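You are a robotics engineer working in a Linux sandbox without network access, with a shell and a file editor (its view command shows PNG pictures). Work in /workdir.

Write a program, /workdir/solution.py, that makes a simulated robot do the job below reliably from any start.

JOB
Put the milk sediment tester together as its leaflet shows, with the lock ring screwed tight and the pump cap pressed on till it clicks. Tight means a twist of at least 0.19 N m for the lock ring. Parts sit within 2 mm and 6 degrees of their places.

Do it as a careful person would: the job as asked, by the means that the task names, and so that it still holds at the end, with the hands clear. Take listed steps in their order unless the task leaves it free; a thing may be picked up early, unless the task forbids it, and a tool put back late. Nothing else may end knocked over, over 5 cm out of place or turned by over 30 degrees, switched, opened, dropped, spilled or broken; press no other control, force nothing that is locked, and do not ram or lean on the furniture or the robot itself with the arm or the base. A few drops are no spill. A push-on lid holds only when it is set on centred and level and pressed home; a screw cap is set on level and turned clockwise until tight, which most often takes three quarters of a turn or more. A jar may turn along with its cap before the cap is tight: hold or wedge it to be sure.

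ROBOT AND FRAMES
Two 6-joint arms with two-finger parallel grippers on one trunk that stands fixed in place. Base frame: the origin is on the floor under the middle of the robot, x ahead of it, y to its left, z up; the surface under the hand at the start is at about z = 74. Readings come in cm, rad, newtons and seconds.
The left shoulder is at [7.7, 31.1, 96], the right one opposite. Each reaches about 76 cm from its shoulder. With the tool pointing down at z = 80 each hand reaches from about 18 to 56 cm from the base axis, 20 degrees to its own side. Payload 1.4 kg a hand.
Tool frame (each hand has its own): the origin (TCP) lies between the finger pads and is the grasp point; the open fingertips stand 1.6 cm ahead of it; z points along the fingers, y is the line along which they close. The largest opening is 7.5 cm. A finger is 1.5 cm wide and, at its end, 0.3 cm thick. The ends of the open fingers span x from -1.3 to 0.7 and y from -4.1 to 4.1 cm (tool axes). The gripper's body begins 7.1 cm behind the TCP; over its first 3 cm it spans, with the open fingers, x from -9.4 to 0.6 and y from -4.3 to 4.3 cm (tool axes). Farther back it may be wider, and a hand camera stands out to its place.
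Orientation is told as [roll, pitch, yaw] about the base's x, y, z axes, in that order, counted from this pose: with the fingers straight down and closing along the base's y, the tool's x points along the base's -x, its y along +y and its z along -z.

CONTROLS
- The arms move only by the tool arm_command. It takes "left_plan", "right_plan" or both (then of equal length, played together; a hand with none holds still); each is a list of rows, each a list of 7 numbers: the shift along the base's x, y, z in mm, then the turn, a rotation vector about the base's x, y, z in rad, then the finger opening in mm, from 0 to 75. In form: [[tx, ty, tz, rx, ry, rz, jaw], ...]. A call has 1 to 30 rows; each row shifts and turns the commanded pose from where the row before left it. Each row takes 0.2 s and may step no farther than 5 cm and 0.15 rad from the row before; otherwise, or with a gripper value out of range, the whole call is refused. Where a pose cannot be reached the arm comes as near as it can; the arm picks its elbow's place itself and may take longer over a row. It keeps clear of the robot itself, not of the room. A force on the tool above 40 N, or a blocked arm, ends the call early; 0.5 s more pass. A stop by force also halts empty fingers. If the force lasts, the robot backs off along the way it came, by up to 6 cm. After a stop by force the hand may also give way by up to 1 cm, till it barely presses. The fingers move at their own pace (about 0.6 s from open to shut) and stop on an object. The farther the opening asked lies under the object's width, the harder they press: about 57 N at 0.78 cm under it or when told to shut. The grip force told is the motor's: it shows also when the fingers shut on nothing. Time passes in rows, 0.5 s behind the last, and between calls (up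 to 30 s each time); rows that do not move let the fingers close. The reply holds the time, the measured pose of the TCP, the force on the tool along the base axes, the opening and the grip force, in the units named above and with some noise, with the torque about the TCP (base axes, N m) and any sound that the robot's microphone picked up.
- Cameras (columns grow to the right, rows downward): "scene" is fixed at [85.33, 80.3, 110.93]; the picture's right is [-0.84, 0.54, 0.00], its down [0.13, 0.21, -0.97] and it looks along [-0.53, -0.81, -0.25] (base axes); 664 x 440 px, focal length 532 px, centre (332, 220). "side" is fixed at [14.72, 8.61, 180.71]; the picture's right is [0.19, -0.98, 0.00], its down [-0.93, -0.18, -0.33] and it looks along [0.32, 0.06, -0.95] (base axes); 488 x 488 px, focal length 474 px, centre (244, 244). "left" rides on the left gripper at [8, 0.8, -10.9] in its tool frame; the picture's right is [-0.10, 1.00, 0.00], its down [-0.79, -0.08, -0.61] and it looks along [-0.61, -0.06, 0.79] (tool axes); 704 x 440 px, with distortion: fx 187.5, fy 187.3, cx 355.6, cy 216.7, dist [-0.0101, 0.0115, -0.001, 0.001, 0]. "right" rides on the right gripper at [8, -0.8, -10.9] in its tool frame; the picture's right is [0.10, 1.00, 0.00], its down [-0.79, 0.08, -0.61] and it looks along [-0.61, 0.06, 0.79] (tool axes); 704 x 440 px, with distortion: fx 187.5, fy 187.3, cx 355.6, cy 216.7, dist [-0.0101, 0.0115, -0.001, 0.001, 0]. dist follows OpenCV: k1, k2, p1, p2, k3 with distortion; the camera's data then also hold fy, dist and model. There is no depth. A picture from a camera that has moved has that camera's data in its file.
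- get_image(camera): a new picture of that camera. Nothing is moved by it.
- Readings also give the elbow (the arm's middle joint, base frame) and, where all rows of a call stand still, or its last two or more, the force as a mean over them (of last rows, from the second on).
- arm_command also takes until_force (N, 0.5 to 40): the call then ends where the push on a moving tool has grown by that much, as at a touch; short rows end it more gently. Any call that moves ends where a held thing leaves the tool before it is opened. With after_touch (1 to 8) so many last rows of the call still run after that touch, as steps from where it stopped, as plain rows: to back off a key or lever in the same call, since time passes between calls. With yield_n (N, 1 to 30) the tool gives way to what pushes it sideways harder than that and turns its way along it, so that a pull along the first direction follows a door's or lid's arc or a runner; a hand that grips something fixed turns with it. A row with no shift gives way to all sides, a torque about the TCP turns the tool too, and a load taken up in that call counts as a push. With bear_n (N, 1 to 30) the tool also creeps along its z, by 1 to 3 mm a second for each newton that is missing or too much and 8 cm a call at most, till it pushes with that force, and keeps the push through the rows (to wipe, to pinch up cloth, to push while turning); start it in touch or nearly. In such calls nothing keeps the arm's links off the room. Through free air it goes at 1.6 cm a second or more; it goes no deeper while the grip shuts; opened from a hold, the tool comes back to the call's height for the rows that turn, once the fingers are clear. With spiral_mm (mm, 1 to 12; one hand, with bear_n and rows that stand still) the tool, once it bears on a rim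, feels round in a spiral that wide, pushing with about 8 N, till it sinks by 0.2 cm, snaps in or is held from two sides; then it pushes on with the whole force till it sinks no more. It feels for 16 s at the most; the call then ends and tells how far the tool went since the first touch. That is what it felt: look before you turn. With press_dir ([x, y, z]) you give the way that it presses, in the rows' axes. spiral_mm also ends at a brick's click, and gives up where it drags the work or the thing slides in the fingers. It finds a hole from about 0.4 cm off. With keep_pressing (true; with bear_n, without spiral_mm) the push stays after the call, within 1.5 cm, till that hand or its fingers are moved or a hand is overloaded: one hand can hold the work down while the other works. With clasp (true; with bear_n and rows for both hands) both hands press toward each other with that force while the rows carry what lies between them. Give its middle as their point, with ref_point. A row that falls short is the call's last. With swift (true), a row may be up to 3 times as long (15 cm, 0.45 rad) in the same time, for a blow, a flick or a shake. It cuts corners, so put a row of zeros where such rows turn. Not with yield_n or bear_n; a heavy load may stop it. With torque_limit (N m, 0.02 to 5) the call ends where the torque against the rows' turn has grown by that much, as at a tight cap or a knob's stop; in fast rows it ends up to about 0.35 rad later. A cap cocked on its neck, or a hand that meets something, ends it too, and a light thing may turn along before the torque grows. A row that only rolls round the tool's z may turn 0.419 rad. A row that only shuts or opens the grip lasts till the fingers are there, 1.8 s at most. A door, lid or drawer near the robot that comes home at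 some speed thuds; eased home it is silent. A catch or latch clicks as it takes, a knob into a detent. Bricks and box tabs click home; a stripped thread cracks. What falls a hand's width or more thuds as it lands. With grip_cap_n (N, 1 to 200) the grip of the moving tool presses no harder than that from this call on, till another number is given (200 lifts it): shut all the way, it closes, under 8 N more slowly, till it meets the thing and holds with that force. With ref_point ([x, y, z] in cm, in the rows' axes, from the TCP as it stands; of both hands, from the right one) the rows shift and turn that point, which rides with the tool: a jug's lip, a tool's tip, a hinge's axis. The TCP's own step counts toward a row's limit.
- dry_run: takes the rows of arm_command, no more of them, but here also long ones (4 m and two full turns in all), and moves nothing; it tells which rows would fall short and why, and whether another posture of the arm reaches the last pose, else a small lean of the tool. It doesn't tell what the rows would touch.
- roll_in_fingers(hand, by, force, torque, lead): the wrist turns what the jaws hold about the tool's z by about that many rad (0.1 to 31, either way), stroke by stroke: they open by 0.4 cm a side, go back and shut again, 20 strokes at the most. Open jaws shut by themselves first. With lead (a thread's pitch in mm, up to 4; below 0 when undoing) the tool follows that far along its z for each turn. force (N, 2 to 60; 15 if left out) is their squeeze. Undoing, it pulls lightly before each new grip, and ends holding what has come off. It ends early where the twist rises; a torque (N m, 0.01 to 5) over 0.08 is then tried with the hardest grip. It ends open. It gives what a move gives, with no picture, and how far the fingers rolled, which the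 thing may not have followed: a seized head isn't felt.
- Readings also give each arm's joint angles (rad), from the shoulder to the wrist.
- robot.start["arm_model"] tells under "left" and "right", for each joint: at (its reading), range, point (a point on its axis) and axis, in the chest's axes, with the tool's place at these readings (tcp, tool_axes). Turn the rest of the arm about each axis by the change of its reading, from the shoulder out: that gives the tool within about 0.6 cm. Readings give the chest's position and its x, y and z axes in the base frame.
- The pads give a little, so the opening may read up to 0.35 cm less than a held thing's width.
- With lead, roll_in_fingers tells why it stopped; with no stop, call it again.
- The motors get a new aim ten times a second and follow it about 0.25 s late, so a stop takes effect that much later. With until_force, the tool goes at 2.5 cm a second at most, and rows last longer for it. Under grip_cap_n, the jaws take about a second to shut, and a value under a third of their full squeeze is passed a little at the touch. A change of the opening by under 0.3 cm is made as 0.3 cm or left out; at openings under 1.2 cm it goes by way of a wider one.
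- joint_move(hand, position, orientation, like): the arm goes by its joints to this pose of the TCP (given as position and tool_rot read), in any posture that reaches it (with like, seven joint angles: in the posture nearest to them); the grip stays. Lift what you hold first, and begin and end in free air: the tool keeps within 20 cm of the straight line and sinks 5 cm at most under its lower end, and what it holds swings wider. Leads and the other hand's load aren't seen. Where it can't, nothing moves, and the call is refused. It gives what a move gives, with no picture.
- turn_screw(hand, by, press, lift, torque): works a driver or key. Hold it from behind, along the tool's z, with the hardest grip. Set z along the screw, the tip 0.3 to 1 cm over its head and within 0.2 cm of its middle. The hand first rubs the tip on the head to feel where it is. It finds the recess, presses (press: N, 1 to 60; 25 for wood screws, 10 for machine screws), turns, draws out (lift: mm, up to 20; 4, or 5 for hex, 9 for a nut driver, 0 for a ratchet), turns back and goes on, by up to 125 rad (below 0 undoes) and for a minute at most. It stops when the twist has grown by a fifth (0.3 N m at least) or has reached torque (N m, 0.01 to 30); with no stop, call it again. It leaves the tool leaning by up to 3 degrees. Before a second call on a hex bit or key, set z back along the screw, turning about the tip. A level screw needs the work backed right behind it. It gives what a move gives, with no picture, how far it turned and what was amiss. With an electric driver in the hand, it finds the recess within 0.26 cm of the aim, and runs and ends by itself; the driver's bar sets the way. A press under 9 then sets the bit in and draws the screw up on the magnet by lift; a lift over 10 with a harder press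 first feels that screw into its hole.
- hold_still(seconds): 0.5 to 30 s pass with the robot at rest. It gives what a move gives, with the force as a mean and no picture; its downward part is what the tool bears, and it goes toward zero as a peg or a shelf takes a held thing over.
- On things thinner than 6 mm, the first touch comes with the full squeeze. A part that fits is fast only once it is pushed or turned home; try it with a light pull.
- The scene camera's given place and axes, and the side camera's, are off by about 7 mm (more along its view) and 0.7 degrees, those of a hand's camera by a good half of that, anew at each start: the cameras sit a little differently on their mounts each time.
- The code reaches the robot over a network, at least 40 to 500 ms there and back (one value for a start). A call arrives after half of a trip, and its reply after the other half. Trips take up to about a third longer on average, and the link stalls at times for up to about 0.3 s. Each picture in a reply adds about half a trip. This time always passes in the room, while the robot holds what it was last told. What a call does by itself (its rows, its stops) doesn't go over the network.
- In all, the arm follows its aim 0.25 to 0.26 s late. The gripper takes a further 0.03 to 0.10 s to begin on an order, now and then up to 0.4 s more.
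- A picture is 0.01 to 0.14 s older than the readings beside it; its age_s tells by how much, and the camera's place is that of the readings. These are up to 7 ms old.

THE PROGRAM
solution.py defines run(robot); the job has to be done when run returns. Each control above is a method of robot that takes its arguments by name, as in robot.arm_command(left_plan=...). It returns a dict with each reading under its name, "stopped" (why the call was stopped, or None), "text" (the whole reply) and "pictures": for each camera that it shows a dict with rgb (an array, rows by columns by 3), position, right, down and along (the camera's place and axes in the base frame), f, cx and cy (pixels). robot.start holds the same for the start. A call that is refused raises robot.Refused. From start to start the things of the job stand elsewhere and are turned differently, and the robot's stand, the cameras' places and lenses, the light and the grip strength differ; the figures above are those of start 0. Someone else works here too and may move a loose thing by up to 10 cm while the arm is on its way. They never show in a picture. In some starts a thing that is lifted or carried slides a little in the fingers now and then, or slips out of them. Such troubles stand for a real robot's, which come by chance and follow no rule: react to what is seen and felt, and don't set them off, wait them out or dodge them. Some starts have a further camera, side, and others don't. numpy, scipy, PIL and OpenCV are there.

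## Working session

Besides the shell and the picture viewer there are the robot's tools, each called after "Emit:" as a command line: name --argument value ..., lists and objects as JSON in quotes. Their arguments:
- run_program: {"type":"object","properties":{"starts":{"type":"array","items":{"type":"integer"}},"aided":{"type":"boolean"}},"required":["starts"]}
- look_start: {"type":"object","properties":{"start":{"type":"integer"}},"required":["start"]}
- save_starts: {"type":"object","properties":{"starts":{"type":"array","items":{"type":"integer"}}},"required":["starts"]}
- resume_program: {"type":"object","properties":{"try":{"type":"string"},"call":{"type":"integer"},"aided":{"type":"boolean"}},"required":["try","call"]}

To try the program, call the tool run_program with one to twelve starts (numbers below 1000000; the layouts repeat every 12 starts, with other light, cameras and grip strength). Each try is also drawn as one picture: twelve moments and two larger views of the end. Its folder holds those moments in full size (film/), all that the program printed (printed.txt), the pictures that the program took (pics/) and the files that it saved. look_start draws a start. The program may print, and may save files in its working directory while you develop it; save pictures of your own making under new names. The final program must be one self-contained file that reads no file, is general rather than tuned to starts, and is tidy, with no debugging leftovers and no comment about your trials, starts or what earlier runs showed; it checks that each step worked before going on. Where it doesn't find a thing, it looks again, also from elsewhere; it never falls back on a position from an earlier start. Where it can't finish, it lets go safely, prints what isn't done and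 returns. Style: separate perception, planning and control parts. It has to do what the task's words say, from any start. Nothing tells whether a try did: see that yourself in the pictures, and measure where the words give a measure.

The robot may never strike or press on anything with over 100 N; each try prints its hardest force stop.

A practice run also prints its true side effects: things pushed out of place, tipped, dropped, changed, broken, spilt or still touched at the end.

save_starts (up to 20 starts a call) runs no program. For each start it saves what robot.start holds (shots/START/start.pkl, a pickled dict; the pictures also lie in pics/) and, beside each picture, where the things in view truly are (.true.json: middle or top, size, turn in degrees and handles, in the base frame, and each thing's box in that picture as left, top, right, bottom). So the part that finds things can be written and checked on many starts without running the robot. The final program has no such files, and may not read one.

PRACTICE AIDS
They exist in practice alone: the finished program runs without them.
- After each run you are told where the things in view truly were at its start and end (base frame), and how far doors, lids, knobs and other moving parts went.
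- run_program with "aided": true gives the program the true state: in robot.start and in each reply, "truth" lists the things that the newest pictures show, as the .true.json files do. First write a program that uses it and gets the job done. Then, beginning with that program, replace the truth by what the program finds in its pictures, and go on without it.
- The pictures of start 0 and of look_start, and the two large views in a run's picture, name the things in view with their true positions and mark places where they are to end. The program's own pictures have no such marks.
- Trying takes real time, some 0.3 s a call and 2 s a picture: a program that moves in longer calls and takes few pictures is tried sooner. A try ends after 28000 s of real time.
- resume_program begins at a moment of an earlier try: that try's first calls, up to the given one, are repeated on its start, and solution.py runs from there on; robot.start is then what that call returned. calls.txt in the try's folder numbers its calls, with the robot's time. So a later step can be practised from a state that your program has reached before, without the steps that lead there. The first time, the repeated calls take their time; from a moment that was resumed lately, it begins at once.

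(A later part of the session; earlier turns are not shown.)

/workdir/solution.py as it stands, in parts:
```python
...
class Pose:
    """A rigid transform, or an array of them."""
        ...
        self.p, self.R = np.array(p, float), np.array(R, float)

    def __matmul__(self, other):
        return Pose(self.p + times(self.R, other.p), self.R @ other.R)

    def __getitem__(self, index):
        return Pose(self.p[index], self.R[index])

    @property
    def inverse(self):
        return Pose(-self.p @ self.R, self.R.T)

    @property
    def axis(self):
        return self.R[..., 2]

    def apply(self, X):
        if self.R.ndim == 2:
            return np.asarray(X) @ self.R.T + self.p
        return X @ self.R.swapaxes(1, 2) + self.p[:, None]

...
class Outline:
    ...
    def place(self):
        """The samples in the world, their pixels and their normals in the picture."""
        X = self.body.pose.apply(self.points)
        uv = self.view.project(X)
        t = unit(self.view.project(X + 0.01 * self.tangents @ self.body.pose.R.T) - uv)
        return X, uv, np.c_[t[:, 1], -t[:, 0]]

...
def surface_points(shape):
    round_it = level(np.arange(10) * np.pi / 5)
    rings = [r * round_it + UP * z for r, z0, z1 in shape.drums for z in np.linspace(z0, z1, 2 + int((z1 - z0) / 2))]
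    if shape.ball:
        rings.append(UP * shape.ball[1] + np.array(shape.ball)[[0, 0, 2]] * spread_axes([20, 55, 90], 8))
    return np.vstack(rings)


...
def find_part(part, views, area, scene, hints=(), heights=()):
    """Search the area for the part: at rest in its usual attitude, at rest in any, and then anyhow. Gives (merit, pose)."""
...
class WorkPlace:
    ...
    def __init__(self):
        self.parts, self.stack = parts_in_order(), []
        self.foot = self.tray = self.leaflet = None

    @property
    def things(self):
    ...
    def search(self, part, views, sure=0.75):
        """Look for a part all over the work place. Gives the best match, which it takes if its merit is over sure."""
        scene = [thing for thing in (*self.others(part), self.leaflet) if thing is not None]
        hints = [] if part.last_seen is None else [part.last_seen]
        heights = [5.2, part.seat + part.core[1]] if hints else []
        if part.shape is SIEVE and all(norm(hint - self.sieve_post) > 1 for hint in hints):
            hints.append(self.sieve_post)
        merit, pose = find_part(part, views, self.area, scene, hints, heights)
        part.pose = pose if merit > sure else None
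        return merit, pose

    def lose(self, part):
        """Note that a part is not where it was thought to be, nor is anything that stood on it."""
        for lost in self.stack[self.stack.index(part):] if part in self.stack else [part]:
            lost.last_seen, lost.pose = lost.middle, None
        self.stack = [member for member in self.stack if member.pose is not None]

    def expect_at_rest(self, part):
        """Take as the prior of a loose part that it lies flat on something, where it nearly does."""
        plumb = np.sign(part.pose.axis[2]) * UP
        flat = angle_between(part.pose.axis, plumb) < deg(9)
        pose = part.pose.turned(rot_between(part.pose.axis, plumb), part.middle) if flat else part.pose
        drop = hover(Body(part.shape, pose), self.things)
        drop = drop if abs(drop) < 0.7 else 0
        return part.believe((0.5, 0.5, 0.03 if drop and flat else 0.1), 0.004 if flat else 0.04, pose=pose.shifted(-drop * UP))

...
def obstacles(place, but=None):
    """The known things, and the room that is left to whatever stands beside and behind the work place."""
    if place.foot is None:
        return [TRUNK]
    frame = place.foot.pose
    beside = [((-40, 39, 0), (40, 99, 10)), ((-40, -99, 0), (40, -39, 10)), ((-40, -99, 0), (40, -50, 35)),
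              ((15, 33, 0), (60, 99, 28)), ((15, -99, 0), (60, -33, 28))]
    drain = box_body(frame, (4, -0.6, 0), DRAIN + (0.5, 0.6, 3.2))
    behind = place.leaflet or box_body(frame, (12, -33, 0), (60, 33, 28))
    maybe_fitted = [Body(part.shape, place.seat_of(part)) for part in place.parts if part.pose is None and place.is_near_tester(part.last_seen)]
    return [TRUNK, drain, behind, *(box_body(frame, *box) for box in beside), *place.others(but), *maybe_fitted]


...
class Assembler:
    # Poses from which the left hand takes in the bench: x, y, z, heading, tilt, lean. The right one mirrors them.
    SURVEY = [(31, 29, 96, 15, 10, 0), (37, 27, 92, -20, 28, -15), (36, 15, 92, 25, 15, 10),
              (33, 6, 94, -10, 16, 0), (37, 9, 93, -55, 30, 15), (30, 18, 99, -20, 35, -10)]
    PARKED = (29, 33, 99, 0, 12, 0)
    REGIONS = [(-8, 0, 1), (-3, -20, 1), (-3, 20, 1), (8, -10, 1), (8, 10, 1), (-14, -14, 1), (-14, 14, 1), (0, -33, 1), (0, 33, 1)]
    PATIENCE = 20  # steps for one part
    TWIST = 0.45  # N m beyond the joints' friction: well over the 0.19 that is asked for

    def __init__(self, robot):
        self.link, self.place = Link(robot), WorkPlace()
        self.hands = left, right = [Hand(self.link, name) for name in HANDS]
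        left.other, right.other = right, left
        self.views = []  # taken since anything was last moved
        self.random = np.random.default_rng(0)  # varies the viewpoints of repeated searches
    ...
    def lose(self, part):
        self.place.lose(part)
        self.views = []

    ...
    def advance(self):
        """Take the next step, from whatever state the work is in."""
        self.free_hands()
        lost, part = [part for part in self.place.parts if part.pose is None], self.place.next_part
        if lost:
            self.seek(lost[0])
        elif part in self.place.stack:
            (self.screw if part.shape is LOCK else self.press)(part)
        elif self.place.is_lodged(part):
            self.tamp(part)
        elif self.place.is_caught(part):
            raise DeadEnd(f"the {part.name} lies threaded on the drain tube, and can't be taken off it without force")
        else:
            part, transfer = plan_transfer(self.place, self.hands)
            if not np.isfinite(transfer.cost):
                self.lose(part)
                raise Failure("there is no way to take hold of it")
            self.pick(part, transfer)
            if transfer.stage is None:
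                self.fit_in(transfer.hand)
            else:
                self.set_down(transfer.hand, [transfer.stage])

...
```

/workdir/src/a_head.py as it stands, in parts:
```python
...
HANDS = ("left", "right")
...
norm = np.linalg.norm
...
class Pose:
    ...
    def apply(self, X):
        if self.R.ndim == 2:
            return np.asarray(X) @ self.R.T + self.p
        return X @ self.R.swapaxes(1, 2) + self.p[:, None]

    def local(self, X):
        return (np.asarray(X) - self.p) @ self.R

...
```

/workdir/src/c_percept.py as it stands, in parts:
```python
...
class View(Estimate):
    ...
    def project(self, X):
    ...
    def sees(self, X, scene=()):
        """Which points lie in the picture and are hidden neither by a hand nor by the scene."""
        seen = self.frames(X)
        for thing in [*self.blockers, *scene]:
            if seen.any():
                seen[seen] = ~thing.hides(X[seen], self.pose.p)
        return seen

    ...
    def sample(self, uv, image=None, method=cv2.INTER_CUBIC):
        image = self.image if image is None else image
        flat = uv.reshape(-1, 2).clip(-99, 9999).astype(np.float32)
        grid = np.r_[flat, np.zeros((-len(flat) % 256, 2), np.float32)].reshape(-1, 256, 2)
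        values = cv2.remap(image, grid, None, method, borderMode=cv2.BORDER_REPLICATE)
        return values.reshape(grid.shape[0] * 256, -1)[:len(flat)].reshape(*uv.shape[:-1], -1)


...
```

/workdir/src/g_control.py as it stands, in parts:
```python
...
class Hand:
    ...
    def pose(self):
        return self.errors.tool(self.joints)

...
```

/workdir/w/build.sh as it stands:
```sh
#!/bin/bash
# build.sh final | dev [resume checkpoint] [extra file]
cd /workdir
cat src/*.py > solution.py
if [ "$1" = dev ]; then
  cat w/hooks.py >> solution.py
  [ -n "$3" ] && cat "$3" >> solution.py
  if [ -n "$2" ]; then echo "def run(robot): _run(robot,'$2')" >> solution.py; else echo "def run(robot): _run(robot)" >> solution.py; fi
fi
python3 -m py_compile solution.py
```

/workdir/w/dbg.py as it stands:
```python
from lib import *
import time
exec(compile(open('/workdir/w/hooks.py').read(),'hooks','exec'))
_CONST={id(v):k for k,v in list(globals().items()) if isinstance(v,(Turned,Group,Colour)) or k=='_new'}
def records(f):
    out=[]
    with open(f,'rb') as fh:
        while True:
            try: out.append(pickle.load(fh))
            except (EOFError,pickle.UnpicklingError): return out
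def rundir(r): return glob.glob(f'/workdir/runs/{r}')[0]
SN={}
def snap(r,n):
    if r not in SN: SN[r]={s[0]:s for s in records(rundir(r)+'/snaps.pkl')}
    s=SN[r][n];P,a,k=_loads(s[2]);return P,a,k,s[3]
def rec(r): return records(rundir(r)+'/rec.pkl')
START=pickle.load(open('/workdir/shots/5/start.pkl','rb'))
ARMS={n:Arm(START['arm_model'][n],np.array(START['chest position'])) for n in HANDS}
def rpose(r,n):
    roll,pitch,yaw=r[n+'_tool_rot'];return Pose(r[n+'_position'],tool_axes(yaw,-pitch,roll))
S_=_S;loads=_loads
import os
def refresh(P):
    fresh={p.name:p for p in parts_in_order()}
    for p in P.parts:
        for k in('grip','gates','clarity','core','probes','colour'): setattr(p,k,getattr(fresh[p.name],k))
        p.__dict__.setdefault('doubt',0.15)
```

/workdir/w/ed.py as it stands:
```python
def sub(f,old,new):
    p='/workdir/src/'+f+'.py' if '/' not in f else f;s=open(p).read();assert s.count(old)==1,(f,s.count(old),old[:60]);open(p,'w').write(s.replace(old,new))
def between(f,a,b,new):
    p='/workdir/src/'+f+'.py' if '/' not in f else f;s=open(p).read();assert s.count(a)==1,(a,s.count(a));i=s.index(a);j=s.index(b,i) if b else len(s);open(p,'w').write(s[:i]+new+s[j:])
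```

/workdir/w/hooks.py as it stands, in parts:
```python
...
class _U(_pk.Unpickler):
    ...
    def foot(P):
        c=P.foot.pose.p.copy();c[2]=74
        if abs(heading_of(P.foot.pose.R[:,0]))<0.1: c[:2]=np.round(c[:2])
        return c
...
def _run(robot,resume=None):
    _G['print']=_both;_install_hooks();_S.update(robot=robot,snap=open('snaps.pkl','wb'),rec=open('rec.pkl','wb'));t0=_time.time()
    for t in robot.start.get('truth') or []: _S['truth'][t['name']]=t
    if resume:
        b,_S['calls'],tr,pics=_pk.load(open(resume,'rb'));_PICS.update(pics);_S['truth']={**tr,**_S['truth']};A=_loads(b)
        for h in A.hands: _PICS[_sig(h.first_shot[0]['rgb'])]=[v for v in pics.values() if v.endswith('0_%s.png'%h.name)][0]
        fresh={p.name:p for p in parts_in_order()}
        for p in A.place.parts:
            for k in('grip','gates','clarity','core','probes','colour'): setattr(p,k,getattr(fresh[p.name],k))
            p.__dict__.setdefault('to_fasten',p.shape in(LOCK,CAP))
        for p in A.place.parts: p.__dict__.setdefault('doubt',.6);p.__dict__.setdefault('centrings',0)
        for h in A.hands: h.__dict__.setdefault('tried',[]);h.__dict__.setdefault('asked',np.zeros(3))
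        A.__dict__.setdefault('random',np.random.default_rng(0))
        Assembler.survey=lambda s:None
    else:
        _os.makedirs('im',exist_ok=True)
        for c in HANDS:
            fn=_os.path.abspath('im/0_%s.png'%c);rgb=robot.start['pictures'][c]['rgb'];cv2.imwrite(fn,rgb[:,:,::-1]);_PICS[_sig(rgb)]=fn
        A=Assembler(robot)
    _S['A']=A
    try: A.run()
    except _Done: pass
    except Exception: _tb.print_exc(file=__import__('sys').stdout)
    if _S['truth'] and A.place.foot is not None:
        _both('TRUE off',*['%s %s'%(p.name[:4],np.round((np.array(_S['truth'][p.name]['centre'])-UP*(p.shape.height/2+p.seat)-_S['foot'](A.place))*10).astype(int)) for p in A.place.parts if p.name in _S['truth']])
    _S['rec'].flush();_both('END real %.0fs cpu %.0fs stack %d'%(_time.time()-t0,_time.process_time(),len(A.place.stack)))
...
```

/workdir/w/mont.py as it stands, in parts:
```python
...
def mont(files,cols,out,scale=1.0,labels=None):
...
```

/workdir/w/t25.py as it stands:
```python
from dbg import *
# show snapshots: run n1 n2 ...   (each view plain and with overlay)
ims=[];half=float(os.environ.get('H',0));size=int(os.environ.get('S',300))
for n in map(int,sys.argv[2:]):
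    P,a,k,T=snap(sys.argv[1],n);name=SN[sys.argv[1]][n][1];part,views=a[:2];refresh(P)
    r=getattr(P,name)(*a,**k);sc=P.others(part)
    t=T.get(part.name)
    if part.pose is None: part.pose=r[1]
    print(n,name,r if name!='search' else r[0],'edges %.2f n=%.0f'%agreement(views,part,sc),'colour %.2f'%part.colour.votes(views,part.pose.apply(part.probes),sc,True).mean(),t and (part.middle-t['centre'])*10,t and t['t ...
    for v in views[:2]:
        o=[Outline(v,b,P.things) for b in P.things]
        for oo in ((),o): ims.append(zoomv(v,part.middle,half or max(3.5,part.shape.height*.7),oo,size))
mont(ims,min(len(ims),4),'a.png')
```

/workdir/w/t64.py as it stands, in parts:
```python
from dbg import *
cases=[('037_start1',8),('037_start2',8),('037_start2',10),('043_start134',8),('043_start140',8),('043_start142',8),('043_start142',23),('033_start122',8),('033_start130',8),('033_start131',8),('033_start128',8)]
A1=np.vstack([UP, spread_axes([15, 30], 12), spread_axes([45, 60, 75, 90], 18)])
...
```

```bash
cd /workdir/w; export OMP_NUM_THREADS=1 OPENBLAS_NUM_THREADS=1; cat > t66.py <<'E'
from dbg import *
ims=[]
for s in sys.argv[1:]:
    P,a,k,T=snap('033_start'+s,2);views=a[1];f=P.foot.pose
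    xs=np.arange(22,-40,-.25);ys=np.arange(70,-70,-.25);X=f.apply(np.stack([*np.meshgrid(xs,ys,indexing='ij'),np.zeros((len(xs),len(ys)))],-1).reshape(-1,3))
    best=np.zeros(len(X));im=np.zeros((len(X),3))
    for v in views:
        d=v.pose.p-X;w=v.sees(X)*d[:,2]/norm(d,axis=1)**2;c=v.sample(v.project(X),method=cv2.INTER_LINEAR);m=w>best;im[m]=c[m];best[m]=w[m]
    im=(255*(im.clip(0,255)/255)**.8).astype(np.uint8).reshape(len(xs),len(ys),3)[:,:,::-1].copy()
    for x in range(20,-40,-10): cv2.line(im,(0,int((22-x)*4)),(12,int((22-x)*4)),(0,0,255),1);cv2.putText(im,str(x),(14,int((22-x)*4)+4),0,.35,(0,0,255))
    for y in range(60,-70,-10): cv2.line(im,(int((70-y)*4),0),(int((70-y)*4),8),(0,0,255),1);cv2.putText(im,str(y),(int((70-y)*4)-8,18),0,.35,(0,0,255))
    cv2.putText(im,'%s foot %s'%(s,f.p.round()),(200,240),0,.45,(0,255,255));ims.append(im)
mont(ims,2,'a.png')
E
python t66.py 120 122 123 126 129 131
```

```text
(no output)
```

View /workdir/w/a.png

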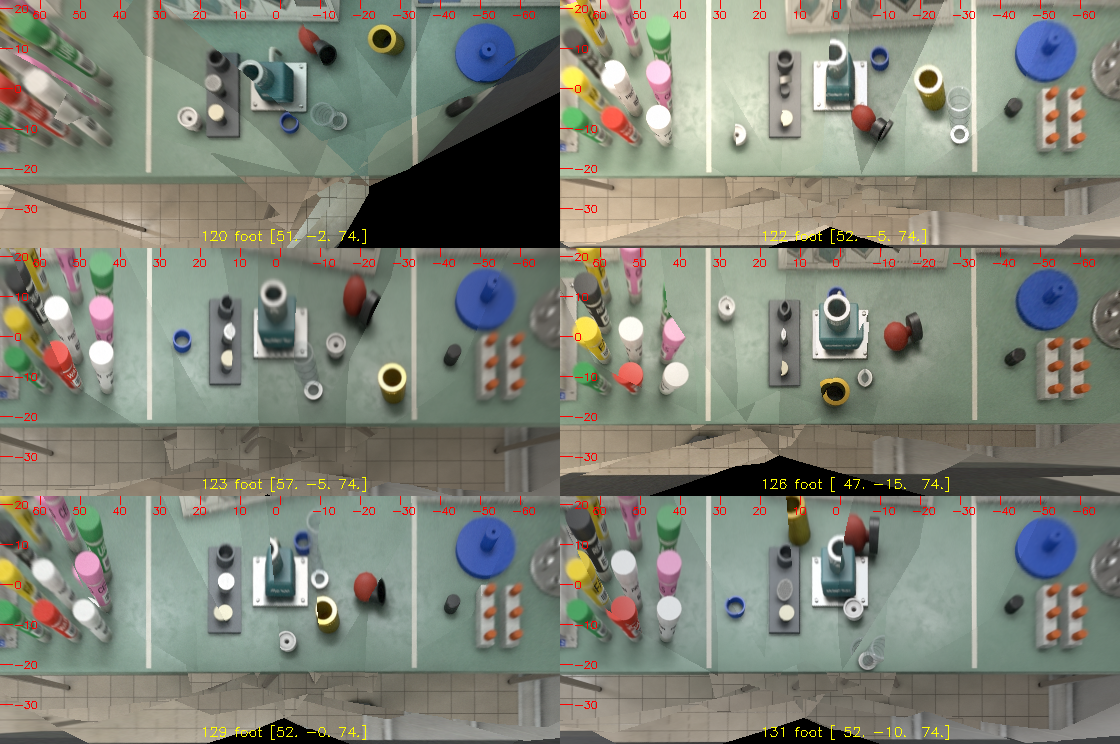

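```bash
cd /workdir/w; export OMP_NUM_THREADS=1 OPENBLAS_NUM_THREADS=1; cat > t67.py <<'E'
from dbg import *
for d in sorted(glob.glob('/workdir/runs/'+sys.argv[1]+'_start*')):
    R=d.split('/')[-1];f=snap(R,2)[0].foot.pose;out=[];last={}
    for n,name,k,r in rec(R):
        for h in HANDS:
            rows=np.array(k.get(h+'_plan',[]))
            if len(rows)>5 and rows[0,6]==0 and h in last and r[h+'_opening']>2:
                path=f.local(last[h]+np.cumsum(rows[:,:3],0)/10)
                if norm(path[-1]-path[0])>6: out.append('%.0f/%.0f'%(path[:,0].min(),path[:,2].max()))
            if h+'_position' in r: last[h]=np.array(r[h+'_position'])
    print(R,*out)
E
python t67.py '04[3]'; python t67.py '03[127]'
```

```text
043_start134 -12/13 -0/16 1/17 -0/17 -9/17 -12/20 -6/26 -5/26 -14/12 -14/36 -0/35 0/26
043_start136 -5/16 -2/16 -11/17 -9/14 -9/14 -9/23 -9/23 -7/30 -6/29 8/19 -7/18 -10/37 -1/36 -0/26
043_start138 -3/14 -2/16
043_start140 -12/15 -1/20 -1/19 -10/19 -9/19 -10/18 -10/22 -7/22 -12/28 -7/28 -13/38 -2/37 -1/28
043_start141 -15/17 -3/15 -1/21 -1/21 -9/18 -5/21 -4/21 -10/27 -6/28 -4/38 -3/37
043_start142 -17/12 -16/13 -11/14 -10/14 -9/17 -9/14 -5/15 -0/23 4/26 -0/26 -11/30 -2/29 -0/26
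031_start0 -9/12 -9/12 -2/16 -12/21 -24/20 -23/12 -14/17 -14/17 -9/13 -7/14 -9/13 -9/14 -8/20 -2/21 -1/29 5/12 -0/43 -0/42 -1/26
031_start3 -4/16 -3/16 -10/13 -10/16 -3/16 -8/17 -14/20 -6/20 -15/26 -6/26 -1/36 -1/35 0/27
031_start4 -5/17 -2/16 -12/12 -11/14 -10/14 -9/14 -10/24 -9/23 -7/27 -6/27
031_start5 6/12 -0/12 -2/16 -3/17 -9/14 2/17 -0/20 -14/19 -14/20 -13/26 -6/26 -8/36 -0/35 -0/25
032_start1 4/12 -0/12 -6/19 -5/18 -2/16 -9/14 -8/14 -15/17
032_start2 -12/13
032_start4 -5/16 -2/16 -11/17 -9/17 -10/23 -9/23 -4/34 -3/32
032_start6 -2/13 -3/17 5/17 1/18 5/17 6/17
037_start1 4/12 -0/13 -5/19 -5/18 -2/16 -9/13 -8/14 -3/17 -3/19 -14/26 -13/25 -4/36 -0/35 -0/32 -15/31 -14/14 -11/12 -10/35 -0/34 -1/38 -8/37 -11/36 -0/34 -1/38 -8/37 -11/13 -11/35 -0/34 -0/25
037_start2 -12/13 -14/14 -13/12 -3/16 -6/13 -14/13 -14/16 -1/16 -9/14 -5/15
037_start4 -5/16 -2/16 -11/17 -23/45
037_start7 -3/12 -3/16 -11/14 -6/14 -9/17 -16/20 -6/21 3/25 -0/26 -8/12 -8/31 0/26
```

```bash
cd /workdir/w; python - <<'E'
from ed import *
sub('e_state','''        self.foot = self.tray = self.leaflet = None
''','''        self.foot = self.tray = self.leaflet = None
        self.borders = {1: 39.0, -1: 39.0}  # how far to the foot's left and right the bench is taken to be free
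''')
sub('e_state','''    @property
    def area(self):
        return self.foot.pose @ Pose((-2, 0, 0)), (20, 38)

''','')
sub('e_state','''        merit, pose = find_part(part, views, self.area, scene, hints, heights)
''','''        area = self.foot.pose @ Pose((-2, 0, 0)), (20, 38 if part.last_seen is None else 56)
        merit, pose = find_part(part, views, area, scene, hints, heights)
''')
sub('e_state','''    def expect_at_rest(''','''    def widen_for(self, part):
        """Where a part has rolled out to the side, allow the hand a little more room beyond it."""
        across = self.foot.pose.local(part.pose.apply(surface_points(part.shape)))[:, 1]
        side = 1 if across.mean() > 0 else -1
        extent = (side * across).max()
        self.borders[side] = max(self.borders[side], min(max(self.borders[side], extent) + 1.5, extent + 6))

    def expect_at_rest(''')
sub('f_plan','''    frame = place.foot.pose
    beside = [((-40, 39, 0), (40, 99, 10)), ((-40, -99, 0), (40, -39, 10)), ((-40, -99, 0), (40, -50, 35)),
''','''    frame, left, right = place.foot.pose, place.borders[1], -place.borders[-1]
    beside = [((-40, left, 0), (40, 99, 10)), ((-40, -99, 0), (40, right, 10)), ((-40, -99, 0), (40, min(right - 4, -55), 35)),
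''')
sub('h_job','''            if not np.isfinite(transfer.cost):
                self.lose(part)
''','''            if not np.isfinite(transfer.cost):
                self.place.widen_for(part)
                self.lose(part)
''')
sub('h_job','''    REGIONS = [(-8, 0, 1), (-3, -20, 1), (-3, 20, 1), (8, -10, 1), (8, 10, 1), (-14, -14, 1), (-14, 14, 1), (0, -33, 1), (0, 33, 1)]
''','''    # Points, in the foot's frame, round which to look for a part that is lost.
    REGIONS = [(-8, 0, 1), (-3, -20, 1), (-3, 20, 1), (8, -10, 1), (8, 10, 1), (-14, -14, 1), (-14, 14, 1),
               (4, -33, 1), (4, 31, 1), (-12, -40, 1), (-12, 34, 1)]
''')
s=open('hooks.py').read().replace("        A.__dict__.setdefault('random'","        A.place.__dict__.setdefault('borders',{1:39.,-1:39.})\n        A.__dict__.setdefault('random'");open('hooks.py','w').write(s)
s=open('dbg.py').read().replace("def refresh(P):\n","def refresh(P):\n    P.__dict__.setdefault('borders',{1:39.,-1:39.})\n");open('dbg.py','w').write(s)
E
cp ../solution.py ../w/fallback_044.py; ./build.sh dev
```

```text
(no output)
```

Emit:
run_program --starts '[206,216,217,219,220,221,223,224]' --aided true

```text
start 206: the program ran to its end; ended at 1107 s after 694 calls; force stops 0; side effects: none; picture: runs/045_start206/film.png
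truly, at the start (base frame, cm): drain insert middle [39.5, 20.2, 75.1], turned 50.0 degrees; sieve disc middle [51.7, 9.2, 76.4], turned -86.0 degrees; seal ring middle [58.5, -15.0, 74.7], turned 59.0 degrees; filter pad middle [43.0, 9.0, 76.4], turned -90.0 degrees; tester barrel middle [40.0, -34.9, 79.0], turned -14.0 degrees; lock ring middle [49.2, -28.5, 76.2], turned -124.0 degrees; pump cap middle [42.0, -12.7, 76.4], turned -128.0 degrees; test sample middle [39.0, 38.5, 78.0], turned -90.0 degrees; test sample middle [39.0, 46.0, 78.0], turned -90.0 degrees; test sample middle [39.0, 53.5, 78.0], turned -90.0 degrees; test sample middle [46.5, 38.5, 78.0], turned -90.0 degrees; test sample middle [46.5, 46.0, 78.0], turned -90.0 degrees; test sample middle [46.5, 53.5, 78.0], turned -90.0 degrees; test sample middle [54.0, 38.5, 78.0], turned -90.0 degrees; test sample middle [54.0, 53.5, 78.0], turned -90.0 degrees; clamp knob middle [46.0, -47.5, 75.1], turned -90.0 degrees
truly, at the end (base frame, cm): drain insert middle [52.0, -5.0, 80.9], turned 13.0 degrees; sieve disc middle [52.1, -5.0, 82.2], turned -133.0 degrees; filter pad middle [52.0, -5.0, 82.9], turned -100.0 degrees; tester barrel middle [52.1, -4.9, 88.1], turned 35.0 degrees; lock ring middle [52.0, -5.0, 82.3], turned -88.0 degrees; pump cap middle [52.1, -4.9, 96.0], turned 150.0 degrees; test sample middle [39.0, 38.5, 78.0], turned -90.0 degrees; test sample middle [39.0, 46.0, 78.0], turned -90.0 degrees; test sample middle [46.5, 38.5, 78.0], turned -90.0 degrees; test sample middle [46.5, 46.0, 78.0], turned -90.0 degrees; test sample middle [39.0, 53.5, 78.0], turned -90.0 degrees; test sample middle [54.0, 38.5, 78.0], turned -90.0 degrees; clamp knob middle [46.0, -47.5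, 75.1], turned -90.0 degrees; rubber stopper middle [37.8, -55.5, 75.9], turned -90.0 degrees; test sample middle [46.5, 53.5, 78.0], turned -90.0 degrees; rubber stopper middle [43.0, -55.5, 75.9], turned -90.0 degrees
[694] The tester is assembled.
[694] TRUE off drai [0 0 0] siev [1 0 0] seal [1 0 0] filt [0 0 0] test [1 1 0] lock [0 0 0] pump [ 1  1 -1]
[694] END real 852s cpu 199s stack 7

start 216: the program ran to its end; ended at 1104 s after 689 calls; force stops 0; side effects: none; picture: runs/045_start216/film.png
truly, at the start (base frame, cm): drain insert middle [59.2, 19.8, 75.1], turned -151.0 degrees; sieve disc middle [59.4, 9.6, 76.7], turned -125.0 degrees; seal ring middle [42.6, 3.3, 74.7], turned -149.0 degrees; filter pad middle [55.0, 14.6, 76.4], turned -140.0 degrees; tester barrel middle [34.6, -6.0, 79.0], turned -52.0 degrees; lock ring middle [38.8, -29.3, 76.2], turned -174.0 degrees; pump cap middle [50.0, -15.2, 76.4], turned -169.0 degrees; clamp knob middle [16.6, -27.2, 75.1], turned -135.0 degrees; stand cover middle [20.9, -43.5, 75.5], turned -135.0 degrees; leaflet middle [73.8, -15.9, 87.3], turned -136.0 degrees
truly, at the end (base frame, cm): drain insert middle [50.9, -1.4, 80.9], turned 170.0 degrees; sieve disc middle [50.9, -1.4, 82.2], turned -151.0 degrees; seal ring middle [50.9, -1.3, 82.8], turned -164.0 degrees; filter pad middle [50.8, -1.4, 82.9], turned -173.0 degrees; tester barrel middle [50.8, -1.4, 88.1], turned -48.0 degrees; lock ring middle [50.9, -1.4, 82.3], turned -103.0 degrees; pump cap middle [50.8, -1.4, 96.0], turned -94.0 degrees; clamp knob middle [16.6, -27.2, 75.1], turned -135.0 degrees; stand cover middle [20.9, -43.5, 75.5], turned -135.0 degrees; leaflet middle [33.1, -61.4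, 87.3], turned -135.0 degrees
[577] pump cap: it is no longer where it was seen
[689] The tester is assembled.
[689] TRUE off drai [1 2 0] siev [1 2 0] seal [1 3 0] filt [0 2 0] test [0 2 0] lock [1 2 0] pump [ 0  2 -1]
[689] END real 763s cpu 149s stack 7

start 217: the program ran to its end; ended at 1251 s after 752 calls; force stops 0; side effects: none; picture: runs/045_start217/film.png
truly, at the start (base frame, cm): drain insert middle [59.1, -1.9, 75.1], turned -39.0 degrees; sieve disc middle [47.6, 3.7, 76.1], turned -89.0 degrees; seal ring middle [52.9, 21.4, 74.7], turned 105.0 degrees; filter pad middle [43.5, 3.3, 76.4], turned -90.0 degrees; tester barrel middle [49.5, -38.9, 79.0], turned -114.0 degrees; lock ring middle [38.6, -16.5, 76.2], turned 27.0 degrees; pump cap middle [51.9, -27.7, 76.4], turned -38.0 degrees; test sample middle [39.0, 41.0, 78.0], turned -90.0 degrees; test sample middle [39.0, 48.5, 78.0], turned -90.0 degrees; test sample middle [39.0, 33.5, 78.0], turned -90.0 degrees; test sample middle [46.5, 41.0, 78.0], turned -90.0 degrees; test sample middle [46.5, 48.5, 78.0], turned -90.0 degrees; test sample middle [46.5, 33.5, 78.0], turned -90.0 degrees; test sample middle [54.0, 48.5, 78.0], turned -90.0 degrees; test sample middle [54.0, 33.5, 78.0], turned -90.0 degrees; test sample middle [61.5, 41.0, 78.0], turned -90.0 degrees
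truly, at the end (base frame, cm): drain insert middle [52.0, -10.0, 80.9], turned -24.0 degrees; sieve disc middle [52.0, -10.0, 82.2], turned -62.0 degrees; seal ring middle [51.9, -10.0, 82.8], turned -33.0 degrees; filter pad middle [52.0, -10.0, 82.9], turned -84.0 degrees; tester barrel middle [51.9, -10.0, 88.1], turned -69.0 degrees; lock ring middle [52.0, -10.0, 82.3], turned 30.0 degrees; pump cap middle [51.9, -10.0, 96.0], turned -161.0 degrees; test sample middle [39.0, 33.5, 78.0], turned -90.0 degrees; test sample middle [39.0, 41.0, 78.0], turned -90.0 degrees; test sample middle [46.5, 33.5, 78.0], turned -90.0 degrees; test sample middle [39.0, 48.5, 78.0], turned -90.0 degrees; test sample middle [46.5, 41.0, 78.0], turned -90.0 degrees; test sample middle [46.5, 48.5, 78.0], turned -90.0 degrees; test sample middle [54.0, 33.5, 78.0], turned -90.0 degrees; clamp knob middle [46.0, -52.5, 75.1], turned -90.0 degrees; test sample middle [54.0, 48.5, 78.0], turned -90.0 degrees
[169] seal ring: it is no longer where it was seen
[181] seal ring: there is no way to take hold of it
[752] The tester is assembled.
[752] TRUE off drai [0 0 0] siev [0 0 0] seal [-1  0  0] filt [0 0 0] test [-1  0  0] lock [0 0 0] pump [-1  0 -1]
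[752] END real 845s cpu 168s stack 7

start 219: the program ran to its end; ended at 1253 s after 723 calls; force stops 0; side effects: none; picture: runs/045_start219/film.png
truly, at the start (base frame, cm): drain insert middle [52.8, -18.9, 75.1], turned -74.0 degrees; sieve disc middle [54.4, 8.6, 76.7], turned -86.0 degrees; seal ring middle [55.0, 19.7, 74.7], turned -30.0 degrees; filter pad middle [49.1, 9.1, 76.4], turned -86.0 degrees; tester barrel middle [42.9, -13.5, 79.0], turned -11.0 degrees; lock ring middle [42.9, -33.4, 76.2], turned 9.0 degrees; pump cap middle [62.0, -24.2, 76.4], turned -130.0 degrees; test sample middle [44.0, 46.0, 78.0], turned -90.0 degrees; test sample middle [44.0, 38.5, 78.0], turned -90.0 degrees; test sample middle [44.0, 53.5, 78.0], turned -90.0 degrees; test sample middle [51.5, 46.0, 78.0], turned -90.0 degrees; test sample middle [51.5, 38.5, 78.0], turned -90.0 degrees; test sample middle [51.5, 53.5, 78.0], turned -90.0 degrees; test sample middle [59.0, 38.5, 78.0], turned -90.0 degrees; test sample middle [59.0, 53.5, 78.0], turned -90.0 degrees; clamp knob middle [51.0, -47.5, 75.1], turned -90.0 degrees
truly, at the end (base frame, cm): drain insert middle [57.0, -5.0, 80.9], turned -44.0 degrees; sieve disc middle [57.1, -5.0, 82.2], turned -85.0 degrees; seal ring middle [57.1, -5.1, 82.8], turned -65.0 degrees; filter pad middle [57.0, -5.1, 82.9], turned -81.0 degrees; tester barrel middle [57.0, -5.1, 88.1], turned 9.0 degrees; lock ring middle [57.0, -5.0, 82.3], turned 62.0 degrees; pump cap middle [57.0, -5.1, 96.0], turned -119.0 degrees; test sample middle [44.0, 38.5, 78.0], turned -90.0 degrees; test sample middle [44.0, 46.0, 78.0], turned -90.0 degrees; test sample middle [51.5, 38.5, 78.0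], turned -90.0 degrees; test sample middle [44.0, 53.5, 78.0], turned -90.0 degrees; test sample middle [51.5, 46.0, 78.0], turned -90.0 degrees; rubber stopper middle [42.8, -55.5, 75.9], turned -90.0 degrees; clamp knob middle [51.0, -47.5, 75.1], turned -90.0 degrees; test sample middle [59.0, 38.5, 78.0], turned -90.0 degrees; test sample middle [51.5, 53.5, 78.0], turned -90.0 degrees
[723] The tester is assembled.
[723] TRUE off drai [0 0 0] siev [1 0 0] seal [ 1 -1  0] filt [ 0 -1  0] test [ 0 -1  0] lock [0 0 0] pump [ 0 -1 -1]
[723] END real 811s cpu 152s stack 7

start 220: the program ran to its end; ended at 1646 s after 971 calls; force stops 0; side effects: none; picture: runs/045_start220/film.png
truly, at the start (base frame, cm): drain insert middle [47.5, 17.7, 75.1], turned 166.0 degrees; sieve disc middle [50.2, 4.2, 76.7], turned -97.0 degrees; seal ring middle [41.1, -5.5, 74.7], turned -24.0 degrees; filter pad middle [43.0, 4.0, 76.4], turned -90.0 degrees; tester barrel middle [43.6, -15.8, 79.0], turned 2.0 degrees; lock ring middle [49.7, -35.6, 76.2], turned -146.0 degrees; pump cap middle [62.6, -6.8, 76.4], turned 170.0 degrees; test sample middle [39.0, 41.0, 78.0], turned -90.0 degrees; test sample middle [39.0, 48.5, 78.0], turned -90.0 degrees; test sample middle [39.0, 33.5, 78.0], turned -90.0 degrees; test sample middle [46.5, 41.0, 78.0], turned -90.0 degrees; test sample middle [46.5, 48.5, 78.0], turned -90.0 degrees; test sample middle [46.5, 33.5, 78.0], turned -90.0 degrees; test sample middle [54.0, 48.5, 78.0], turned -90.0 degrees; test sample middle [54.0, 33.5, 78.0], turned -90.0 degrees; test sample middle [61.5, 41.0, 78.0], turned -90.0 degrees
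truly, at the end (base frame, cm): drain insert middle [52.1, -10.0, 80.9], turned 106.0 degrees; sieve disc middle [52.1, -10.0, 82.2], turned -113.0 degrees; seal ring middle [52.0, -10.0, 82.8], turned -26.0 degrees; filter pad middle [52.2, -9.9, 82.9], turned -101.0 degrees; tester barrel middle [52.0, -10.0, 88.1], turned -7.0 degrees; lock ring middle [52.0, -10.0, 82.3], turned -104.0 degrees; pump cap middle [52.0, -10.0, 96.0], turned 145.0 degrees; test sample middle [39.0, 33.5, 78.0], turned -90.0 degrees; test sample middle [39.0, 41.0, 78.0], turned -90.0 degrees; test sample middle [46.5, 33.5, 78.0], turned -90.0 degrees; test sample middle [39.0, 48.5, 78.0], turned -90.0 degrees; test sample middle [46.5, 41.0, 78.0], turned -90.0 degrees; test sample middle [46.5, 48.5, 78.0], turned -90.0 degrees; test sample middle [54.0, 33.5, 78.0], turned -90.0 degrees; clamp knob middle [46.0, -52.5, 75.1], turned -90.0 degrees; test sample middle [54.0, 48.5, 78.0], turned -90.0 degrees
[73] drain insert: it slipped out of the fingers
[301] filter pad: it does not sit properly
[711] pump cap: it is no longer where it was seen
[737] pump cap: it is no longer where it was seen
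[760] pump cap: it is no longer where it was seen
[784] pump cap: it is no longer where it was seen
[807] pump cap: it is no longer where it was seen
[827] pump cap: it is no longer where it was seen
[849] pump cap: it is no longer where it was seen
[971] The tester is assembled.
[971] TRUE off drai [1 0 0] siev [1 0 0] seal [0 0 0] filt [2 1 0] test [0 0 0] lock [0 0 0] pump [ 0  0 -1]
[971] END real 996s cpu 221s stack 7

start 221: the program ran to its end; ended at 1279 s after 824 calls; force stops 0; side effects: none; picture: runs/045_start221/film.png
truly, at the start (base frame, cm): drain insert middle [61.4, -13.3, 75.1], turned 22.0 degrees; sieve disc middle [50.4, 4.3, 76.7], turned -92.0 degrees; seal ring middle [53.7, 13.7, 74.7], turned 133.0 degrees; filter pad middle [42.8, 4.2, 76.4], turned -89.0 degrees; tester barrel middle [54.9, -35.5, 79.0], turned -140.0 degrees; lock ring middle [39.8, -15.3, 76.2], turned 7.0 degrees; pump cap middle [44.7, -28.2, 76.4], turned 99.0 degrees; test sample middle [39.0, 41.0, 78.0], turned -90.0 degrees; test sample middle [39.0, 33.5, 78.0], turned -90.0 degrees; test sample middle [39.0, 48.5, 78.0], turned -90.0 degrees; test sample middle [46.5, 41.0, 78.0], turned -90.0 degrees; test sample middle [46.5, 33.5, 78.0], turned -90.0 degrees; test sample middle [46.5, 48.5, 78.0], turned -90.0 degrees; test sample middle [54.0, 33.5, 78.0], turned -90.0 degrees; test sample middle [54.0, 48.5, 78.0], turned -90.0 degrees; test sample middle [61.5, 41.0, 78.0], turned -90.0 degrees
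truly, at the end (base frame, cm): drain insert middle [52.0, -10.0, 80.9], turned -18.0 degrees; sieve disc middle [52.0, -10.0, 82.2], turned -95.0 degrees; seal ring middle [52.0, -10.0, 82.8], turned 102.0 degrees; filter pad middle [52.0, -10.0, 82.9], turned -83.0 degrees; tester barrel middle [52.1, -10.0, 88.1], turned -94.0 degrees; lock ring middle [52.0, -10.0, 82.3], turned -1.0 degrees; pump cap middle [52.1, -10.0, 96.0], turned 56.0 degrees; test sample middle [39.0, 33.5, 78.0], turned -90.0 degrees; test sample middle [39.0, 41.0, 78.0], turned -90.0 degrees; test sample middle [46.5, 33.5, 78.0], turned -90.0 degrees; test sample middle [39.0, 48.5, 78.0], turned -90.0 degrees; test sample middle [46.5, 41.0, 78.0], turned -90.0 degrees; test sample middle [46.5, 48.5, 78.0], turned -90.0 degrees; test sample middle [54.0, 33.5, 78.0], turned -90.0 degrees; clamp knob middle [46.0, -52.5, 75.1], turned -90.0 degrees; test sample middle [54.0, 48.5, 78.0], turned -90.0 degrees
[717] pump cap: it is no longer where it was seen
[824] The tester is assembled.
[824] TRUE off drai [0 0 0] siev [0 0 0] seal [0 0 0] filt [0 0 0] test [1 0 0] lock [0 0 0] pump [ 1  0 -1]
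[824] END real 973s cpu 253s stack 7

start 223: the program ran to its end; ended at 1226 s after 748 calls; force stops 0; side effects: none; picture: runs/045_start223/film.png
truly, at the start (base frame, cm): drain insert middle [54.2, 19.1, 75.1], turned -3.0 degrees; sieve disc middle [50.7, 4.2, 76.7], turned -88.0 degrees; seal ring middle [40.9, -7.3, 74.7], turned -163.0 degrees; filter pad middle [43.0, 4.0, 76.4], turned -90.0 degrees; tester barrel middle [36.4, -18.1, 79.0], turned 41.0 degrees; lock ring middle [62.0, -4.0, 76.2], turned 150.0 degrees; pump cap middle [52.3, -30.8, 76.4], turned 1.0 degrees; test sample middle [39.0, 41.0, 78.0], turned -90.0 degrees; test sample middle [39.0, 48.5, 78.0], turned -90.0 degrees; test sample middle [39.0, 33.5, 78.0], turned -90.0 degrees; test sample middle [46.5, 41.0, 78.0], turned -90.0 degrees; test sample middle [46.5, 48.5, 78.0], turned -90.0 degrees; test sample middle [46.5, 33.5, 78.0], turned -90.0 degrees; test sample middle [54.0, 48.5, 78.0], turned -90.0 degrees; test sample middle [54.0, 33.5, 78.0], turned -90.0 degrees; test sample middle [61.5, 41.0, 78.0], turned -90.0 degrees
truly, at the end (base frame, cm): drain insert middle [52.0, -10.0, 80.9], turned -49.0 degrees; sieve disc middle [52.1, -10.0, 82.2], turned -90.0 degrees; seal ring middle [52.1, -10.0, 82.8], turned -162.0 degrees; filter pad middle [52.0, -10.0, 82.9], turned -95.0 degrees; tester barrel middle [52.0, -10.1, 88.1], turned 61.0 degrees; lock ring middle [52.0, -10.0, 82.3], turned 162.0 degrees; pump cap middle [52.0, -10.1, 96.0], turned -160.0 degrees; test sample middle [39.0, 33.5, 78.0], turned -90.0 degrees; test sample middle [39.0, 41.0, 78.0], turned -90.0 degrees; test sample middle [46.5, 33.5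, 78.0], turned -90.0 degrees; test sample middle [39.0, 48.5, 78.0], turned -90.0 degrees; test sample middle [46.5, 41.0, 78.0], turned -90.0 degrees; test sample middle [46.5, 48.5, 78.0], turned -90.0 degrees; test sample middle [54.0, 33.5, 78.0], turned -90.0 degrees; clamp knob middle [46.0, -52.5, 75.1], turned -90.0 degrees; test sample middle [54.0, 48.5, 78.0], turned -90.0 degrees
[748] The tester is assembled.
[748] TRUE off drai [0 0 0] siev [1 0 0] seal [1 0 0] filt [0 0 0] test [ 0 -1  0] lock [0 0 0] pump [ 0 -1 -1]
[748] END real 809s cpu 154s stack 7

start 224: the program ran to its end; ended at 1112 s after 782 calls; force stops 0; side effects: none; picture: runs/045_start224/film.png
truly, at the start (base frame, cm): drain insert middle [46.4, 14.6, 75.1], turned -170.0 degrees; sieve disc middle [57.5, 8.6, 76.0], turned -93.0 degrees; seal ring middle [53.9, 15.4, 74.7], turned 147.0 degrees; filter pad middle [48.0, 9.0, 76.4], turned -90.0 degrees; tester barrel middle [47.4, -5.1, 79.0], turned 106.0 degrees; lock ring middle [46.3, -13.9, 76.2], turned -82.0 degrees; pump cap middle [45.8, -31.1, 76.4], turned 130.0 degrees; test sample middle [44.0, 46.0, 78.0], turned -90.0 degrees; test sample middle [44.0, 38.5, 78.0], turned -90.0 degrees; test sample middle [44.0, 53.5, 78.0], turned -90.0 degrees; test sample middle [51.5, 46.0, 78.0], turned -90.0 degrees; test sample middle [51.5, 38.5, 78.0], turned -90.0 degrees; test sample middle [51.5, 53.5, 78.0], turned -90.0 degrees; test sample middle [59.0, 38.5, 78.0], turned -90.0 degrees; test sample middle [59.0, 53.5, 78.0], turned -90.0 degrees; clamp knob middle [51.0, -47.5, 75.1], turned -90.0 degrees
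truly, at the end (base frame, cm): drain insert middle [57.1, -5.0, 80.9], turned 164.0 degrees; sieve disc middle [57.1, -4.9, 82.2], turned -117.0 degrees; seal ring middle [57.1, -4.9, 82.8], turned 127.0 degrees; filter pad middle [57.0, -5.0, 82.9], turned -95.0 degrees; tester barrel middle [57.1, -5.0, 88.1], turned 115.0 degrees; lock ring middle [57.0, -5.0, 82.3], turned -62.0 degrees; pump cap middle [57.1, -5.0, 96.0], turned -139.0 degrees; test sample middle [44.0, 38.5, 78.0], turned -90.0 degrees; test sample middle [44.0, 46.0, 78.0], turned -90.0 degrees; test sample middle [51.5, 38.5, 78.0], turned -90.0 degrees; test sample middle [44.0, 53.5, 78.0], turned -90.0 degrees; test sample middle [51.5, 46.0, 78.0], turned -90.0 degrees; rubber stopper middle [42.8, -55.5, 75.9], turned -90.0 degrees; clamp knob middle [51.0, -47.5, 75.1], turned -90.0 degrees; test sample middle [59.0, 38.5, 78.0], turned -90.0 degrees; test sample middle [51.5, 53.5, 78.0], turned -90.0 degrees
[782] The tester is assembled.
[782] TRUE off drai [1 0 0] siev [1 1 0] seal [1 1 0] filt [0 0 0] test [1 0 0] lock [0 0 0] pump [ 1  0 -1]
[782] END real 817s cpu 164s stack 7
```

```bash
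cd /workdir/runs; grep -n "filter\|pump" 045_start220/log.txt | cut -c1-190 | sed -n 1,75p
```

```text
2:[46 72s] #2 search filter pad 12 1.17 [43.01  4.04 76.26]  est-true [0.2 0.5 0.6] tilt 5/0
5:[46 72s] #5 search pump cap 12 1.08 [58.64 -6.09 76.31]  est-true [ 0.4 -0.4 -0. ] tilt 89/89
58:[254 410s] ==== checkpoint filter
59:[254 410s] PLAN filter pad cost 0.0 right hd 40 tilt 15 stage None
60:[261 425s] #40 track filter pad True 1.10  est-true [-0.1  0.8 -0. ] tilt 0/0
61:[266 432s] #41 track filter pad True 1.04  est-true [-0.4  0.3 -0. ] tilt 0/0
62:[271 438s] #42 track filter pad True 0.93  est-true [-0.3  0.3 -0.1] tilt 0/0
64:[275 444s] #43 held filter 0.58 off [-91.5 137.9 -41.9] tilt 1.2/1  est-true [ 0.4  0.9 -1.2] tilt 1/1 in hand [0.27 0.05 1.79]
66:[283 455s] #44 held filter 0.55 off [ 0.2 -0.7 37.5] tilt 0.5/0 true off [ 0.  0. 37.] in hand [0.36 0.02 1.62]
67:[291 465s] #45 held filter 0.54 off [ 1.7  0.  12.6] tilt 0.7/1 true off [ 2.  1. 13.] in hand [0.34 0.   1.66]
68:[294 468s] #46 held filter 0.61 off [ 0.9 -0.4 10.6] tilt 1.4/1 true off [ 1.  0. 10.] in hand [0.36 0.01 1.63]
69:[301 476s] #47 held filter 0.94 off [-1.7  0.   2. ] tilt 4.2/7 true off [-1.  1.  2.] in hand [0.36 0.01 1.63]
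70:[301 476s] filter pad: it does not sit properly
71:[301 476s] ==== checkpoint filter
73:[340 530s] ==== checkpoint filter
74:[351 550s] #48 held filter 1.06 off [ 1.3  0.3 -0.3] tilt 0.1/0 true off [2. 0. 0.] in hand [0.36 0.01 1.63]
129:[695 1097s] ==== checkpoint pump
130:[695 1097s] PLAN pump cap cost 7.6 left hd -23 tilt 52 stage [40.25 14.37 76.45]
131:[703 1116s] #79 track pump cap True 1.22  est-true [ 0.4 -0.3  0.1] tilt 89/89
132:[706 1121s] #80 track pump cap True 0.57  est-true [-0.8 -0.5  0.6] tilt 89/89
133:[709 1125s] #81 track pump cap False 0.41  est-true [-0.8 -0.5  0.6] tilt 89/89
134:[711 1129s] pump cap: it is no longer where it was seen
135:[711 1129s] ==== checkpoint pump
136:[722 1154s] #82 search pump cap 2 0.89 [58.66 -5.87 76.45]  est-true [0.3 0.4 0. ] tilt 91/89
137:[722 1154s] ==== checkpoint pump
138:[722 1154s] PLAN pump cap cost 7.7 right hd -13 tilt 39 stage [40.25 14.37 76.45]
139:[729 1170s] #83 track pump cap True 1.19  est-true [ 1.   0.1 -0.6] tilt 89/89
140:[732 1175s] #84 track pump cap True 1.11  est-true [-0.   0.5  0.4] tilt 89/89
141:[735 1179s] #85 track pump cap False 0.28  est-true [-0.   0.5  0.4] tilt 89/89
142:[737 1183s] pump cap: it is no longer where it was seen
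143:[737 1183s] ==== checkpoint pump
144:[748 1212s] #86 search pump cap 2 0.96 [58.69 -5.95 76.39]  est-true [ 0.6 -0.  -0.2] tilt 90/89
145:[748 1212s] ==== checkpoint pump
146:[748 1212s] PLAN pump cap cost 8.2 left hd -25 tilt 53 stage [40.25 14.37 76.45]
147:[754 1232s] #87 track pump cap True 1.17  est-true [ 0.3 -0.3  0.1] tilt 89/89
148:[758 1237s] #88 track pump cap False 0.46  est-true [ 0.3 -0.3  0.1] tilt 89/89
149:[760 1242s] pump cap: it is no longer where it was seen
150:[760 1242s] ==== checkpoint pump
151:[769 1261s] #89 search pump cap 2 0.98 [58.67 -5.9  76.41]  est-true [0.5 0.7 0.2] tilt 90/89
152:[769 1261s] ==== checkpoint pump
153:[769 1261s] PLAN pump cap cost 7.9 right hd -12 tilt 40 stage [40.25 14.37 76.45]
154:[776 1276s] #90 track pump cap True 1.19  est-true [ 0.7 -0.6 -0.5] tilt 90/89
155:[779 1281s] #91 track pump cap True 1.14  est-true [ 1.  -0.3 -0.3] tilt 89/89
156:[782 1285s] #92 track pump cap False 0.37  est-true [ 1.  -0.3 -0.3] tilt 89/89
157:[784 1289s] pump cap: it is no longer where it was seen
158:[784 1289s] ==== checkpoint pump
159:[795 1317s] #93 search pump cap 2 0.90 [58.66 -5.89 76.43]  est-true [ 0.2  0.3 -0.2] tilt 91/89
160:[795 1317s] ==== checkpoint pump
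161:[795 1317s] PLAN pump cap cost 9.2 left hd -25 tilt 52 stage [40.25 14.37 76.45]
162:[801 1336s] #94 track pump cap True 1.19  est-true [ 0.3 -0.4  0.1] tilt 89/89
163:[805 1341s] #95 track pump cap False 0.42  est-true [ 0.3 -0.4  0.1] tilt 89/89
164:[807 1346s] pump cap: it is no longer where it was seen
165:[807 1346s] ==== checkpoint pump
166:[816 1365s] #96 search pump cap 2 0.93 [58.65 -5.88 76.44]  est-true [0.1 0.5 0. ] tilt 91/89
167:[816 1365s] ==== checkpoint pump
168:[816 1365s] PLAN pump cap cost 10.0 right hd 45 tilt 52 stage [ 42.88 -23.35  76.45]
169:[821 1377s] #97 track pump cap True 0.73  est-true [ 0.   0.6 -0.5] tilt 90/89
170:[825 1382s] #98 track pump cap False 0.46  est-true [ 0.   0.6 -0.5] tilt 90/89
171:[827 1387s] pump cap: it is no longer where it was seen
172:[827 1387s] ==== checkpoint pump
173:[837 1414s] #99 search pump cap 2 0.97 [58.58 -6.02 76.39]  est-true [-0.5 -1.   0.1] tilt 90/89
174:[837 1414s] ==== checkpoint pump
175:[837 1414s] PLAN pump cap cost 10.5 left hd -13 tilt 54 stage [40.12 17.48 76.45]
176:[843 1433s] #100 track pump cap True 1.21  est-true [-0.7  0.7  0. ] tilt 89/89
177:[847 1438s] #101 track pump cap False 0.31  est-true [-0.7  0.7  0. ] tilt 89/89
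178:[849 1442s] pump cap: it is no longer where it was seen
179:[849 1442s] ==== checkpoint pump
180:[860 1464s] #102 search pump cap 2 0.95 [58.67 -5.93 76.41]  est-true [ 0.4  0.3 -0.1] tilt 90/89
181:[860 1464s] ==== checkpoint pump
182:[860 1464s] PLAN pump cap cost 11.7 left hd -25 tilt 52 stage [40.25 14.37 76.45]
183:[866 1483s] #103 track pump cap True 1.18  est-true [ 0.2 -0.7  0. ] tilt 89/89
184:[869 1487s] #104 track pump cap True 1.00  est-true [ 0.  -1.1  0.3] tilt 89/89
185:[875 1495s] #105 track pump cap True 0.61  est-true [-0.6 -1.8  0.2] tilt 89/89
187:[879 1501s] #106 held pump c 0.54 off [  61.6   39.8 -139.1] tilt 90.9/91  est-true [ 1.5 -1.1 -1.1] tilt 91/91 in hand [ 3.69 -1.13 -2.55]
188:[882 1509s] #107 held pump c 0.57 off [-120.4  240.9 -122.7] tilt 90.4/90  est-true [-0.4  1.3  0.7] tilt 90/90 in hand [ 3.69 -1.13 -2.54]
```

```bash
cd /workdir/w; export OMP_NUM_THREADS=1 OPENBLAS_NUM_THREADS=1; S=300 H=7 python t25.py 045_start220 81 85 88 92 98 101
```

```text
81 track False edges 0.68 n=203 colour 0.03 [-0.83 -0.5   0.63] 89
85 track False edges 0.46 n=184 colour 0.03 [-0.03  0.51  0.36] 89
88 track False edges 0.67 n=203 colour 0.05 [ 0.3  -0.34  0.13] 89
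92 track False edges 0.62 n=186 colour 0.03 [ 1.01 -0.35 -0.26] 89
98 track False edges 0.29 n=205 colour 0.66 [ 0.04  0.63 -0.46] 89
101 track False edges 0.55 n=160 colour 0.02 [-0.67  0.72  0.01] 89
```

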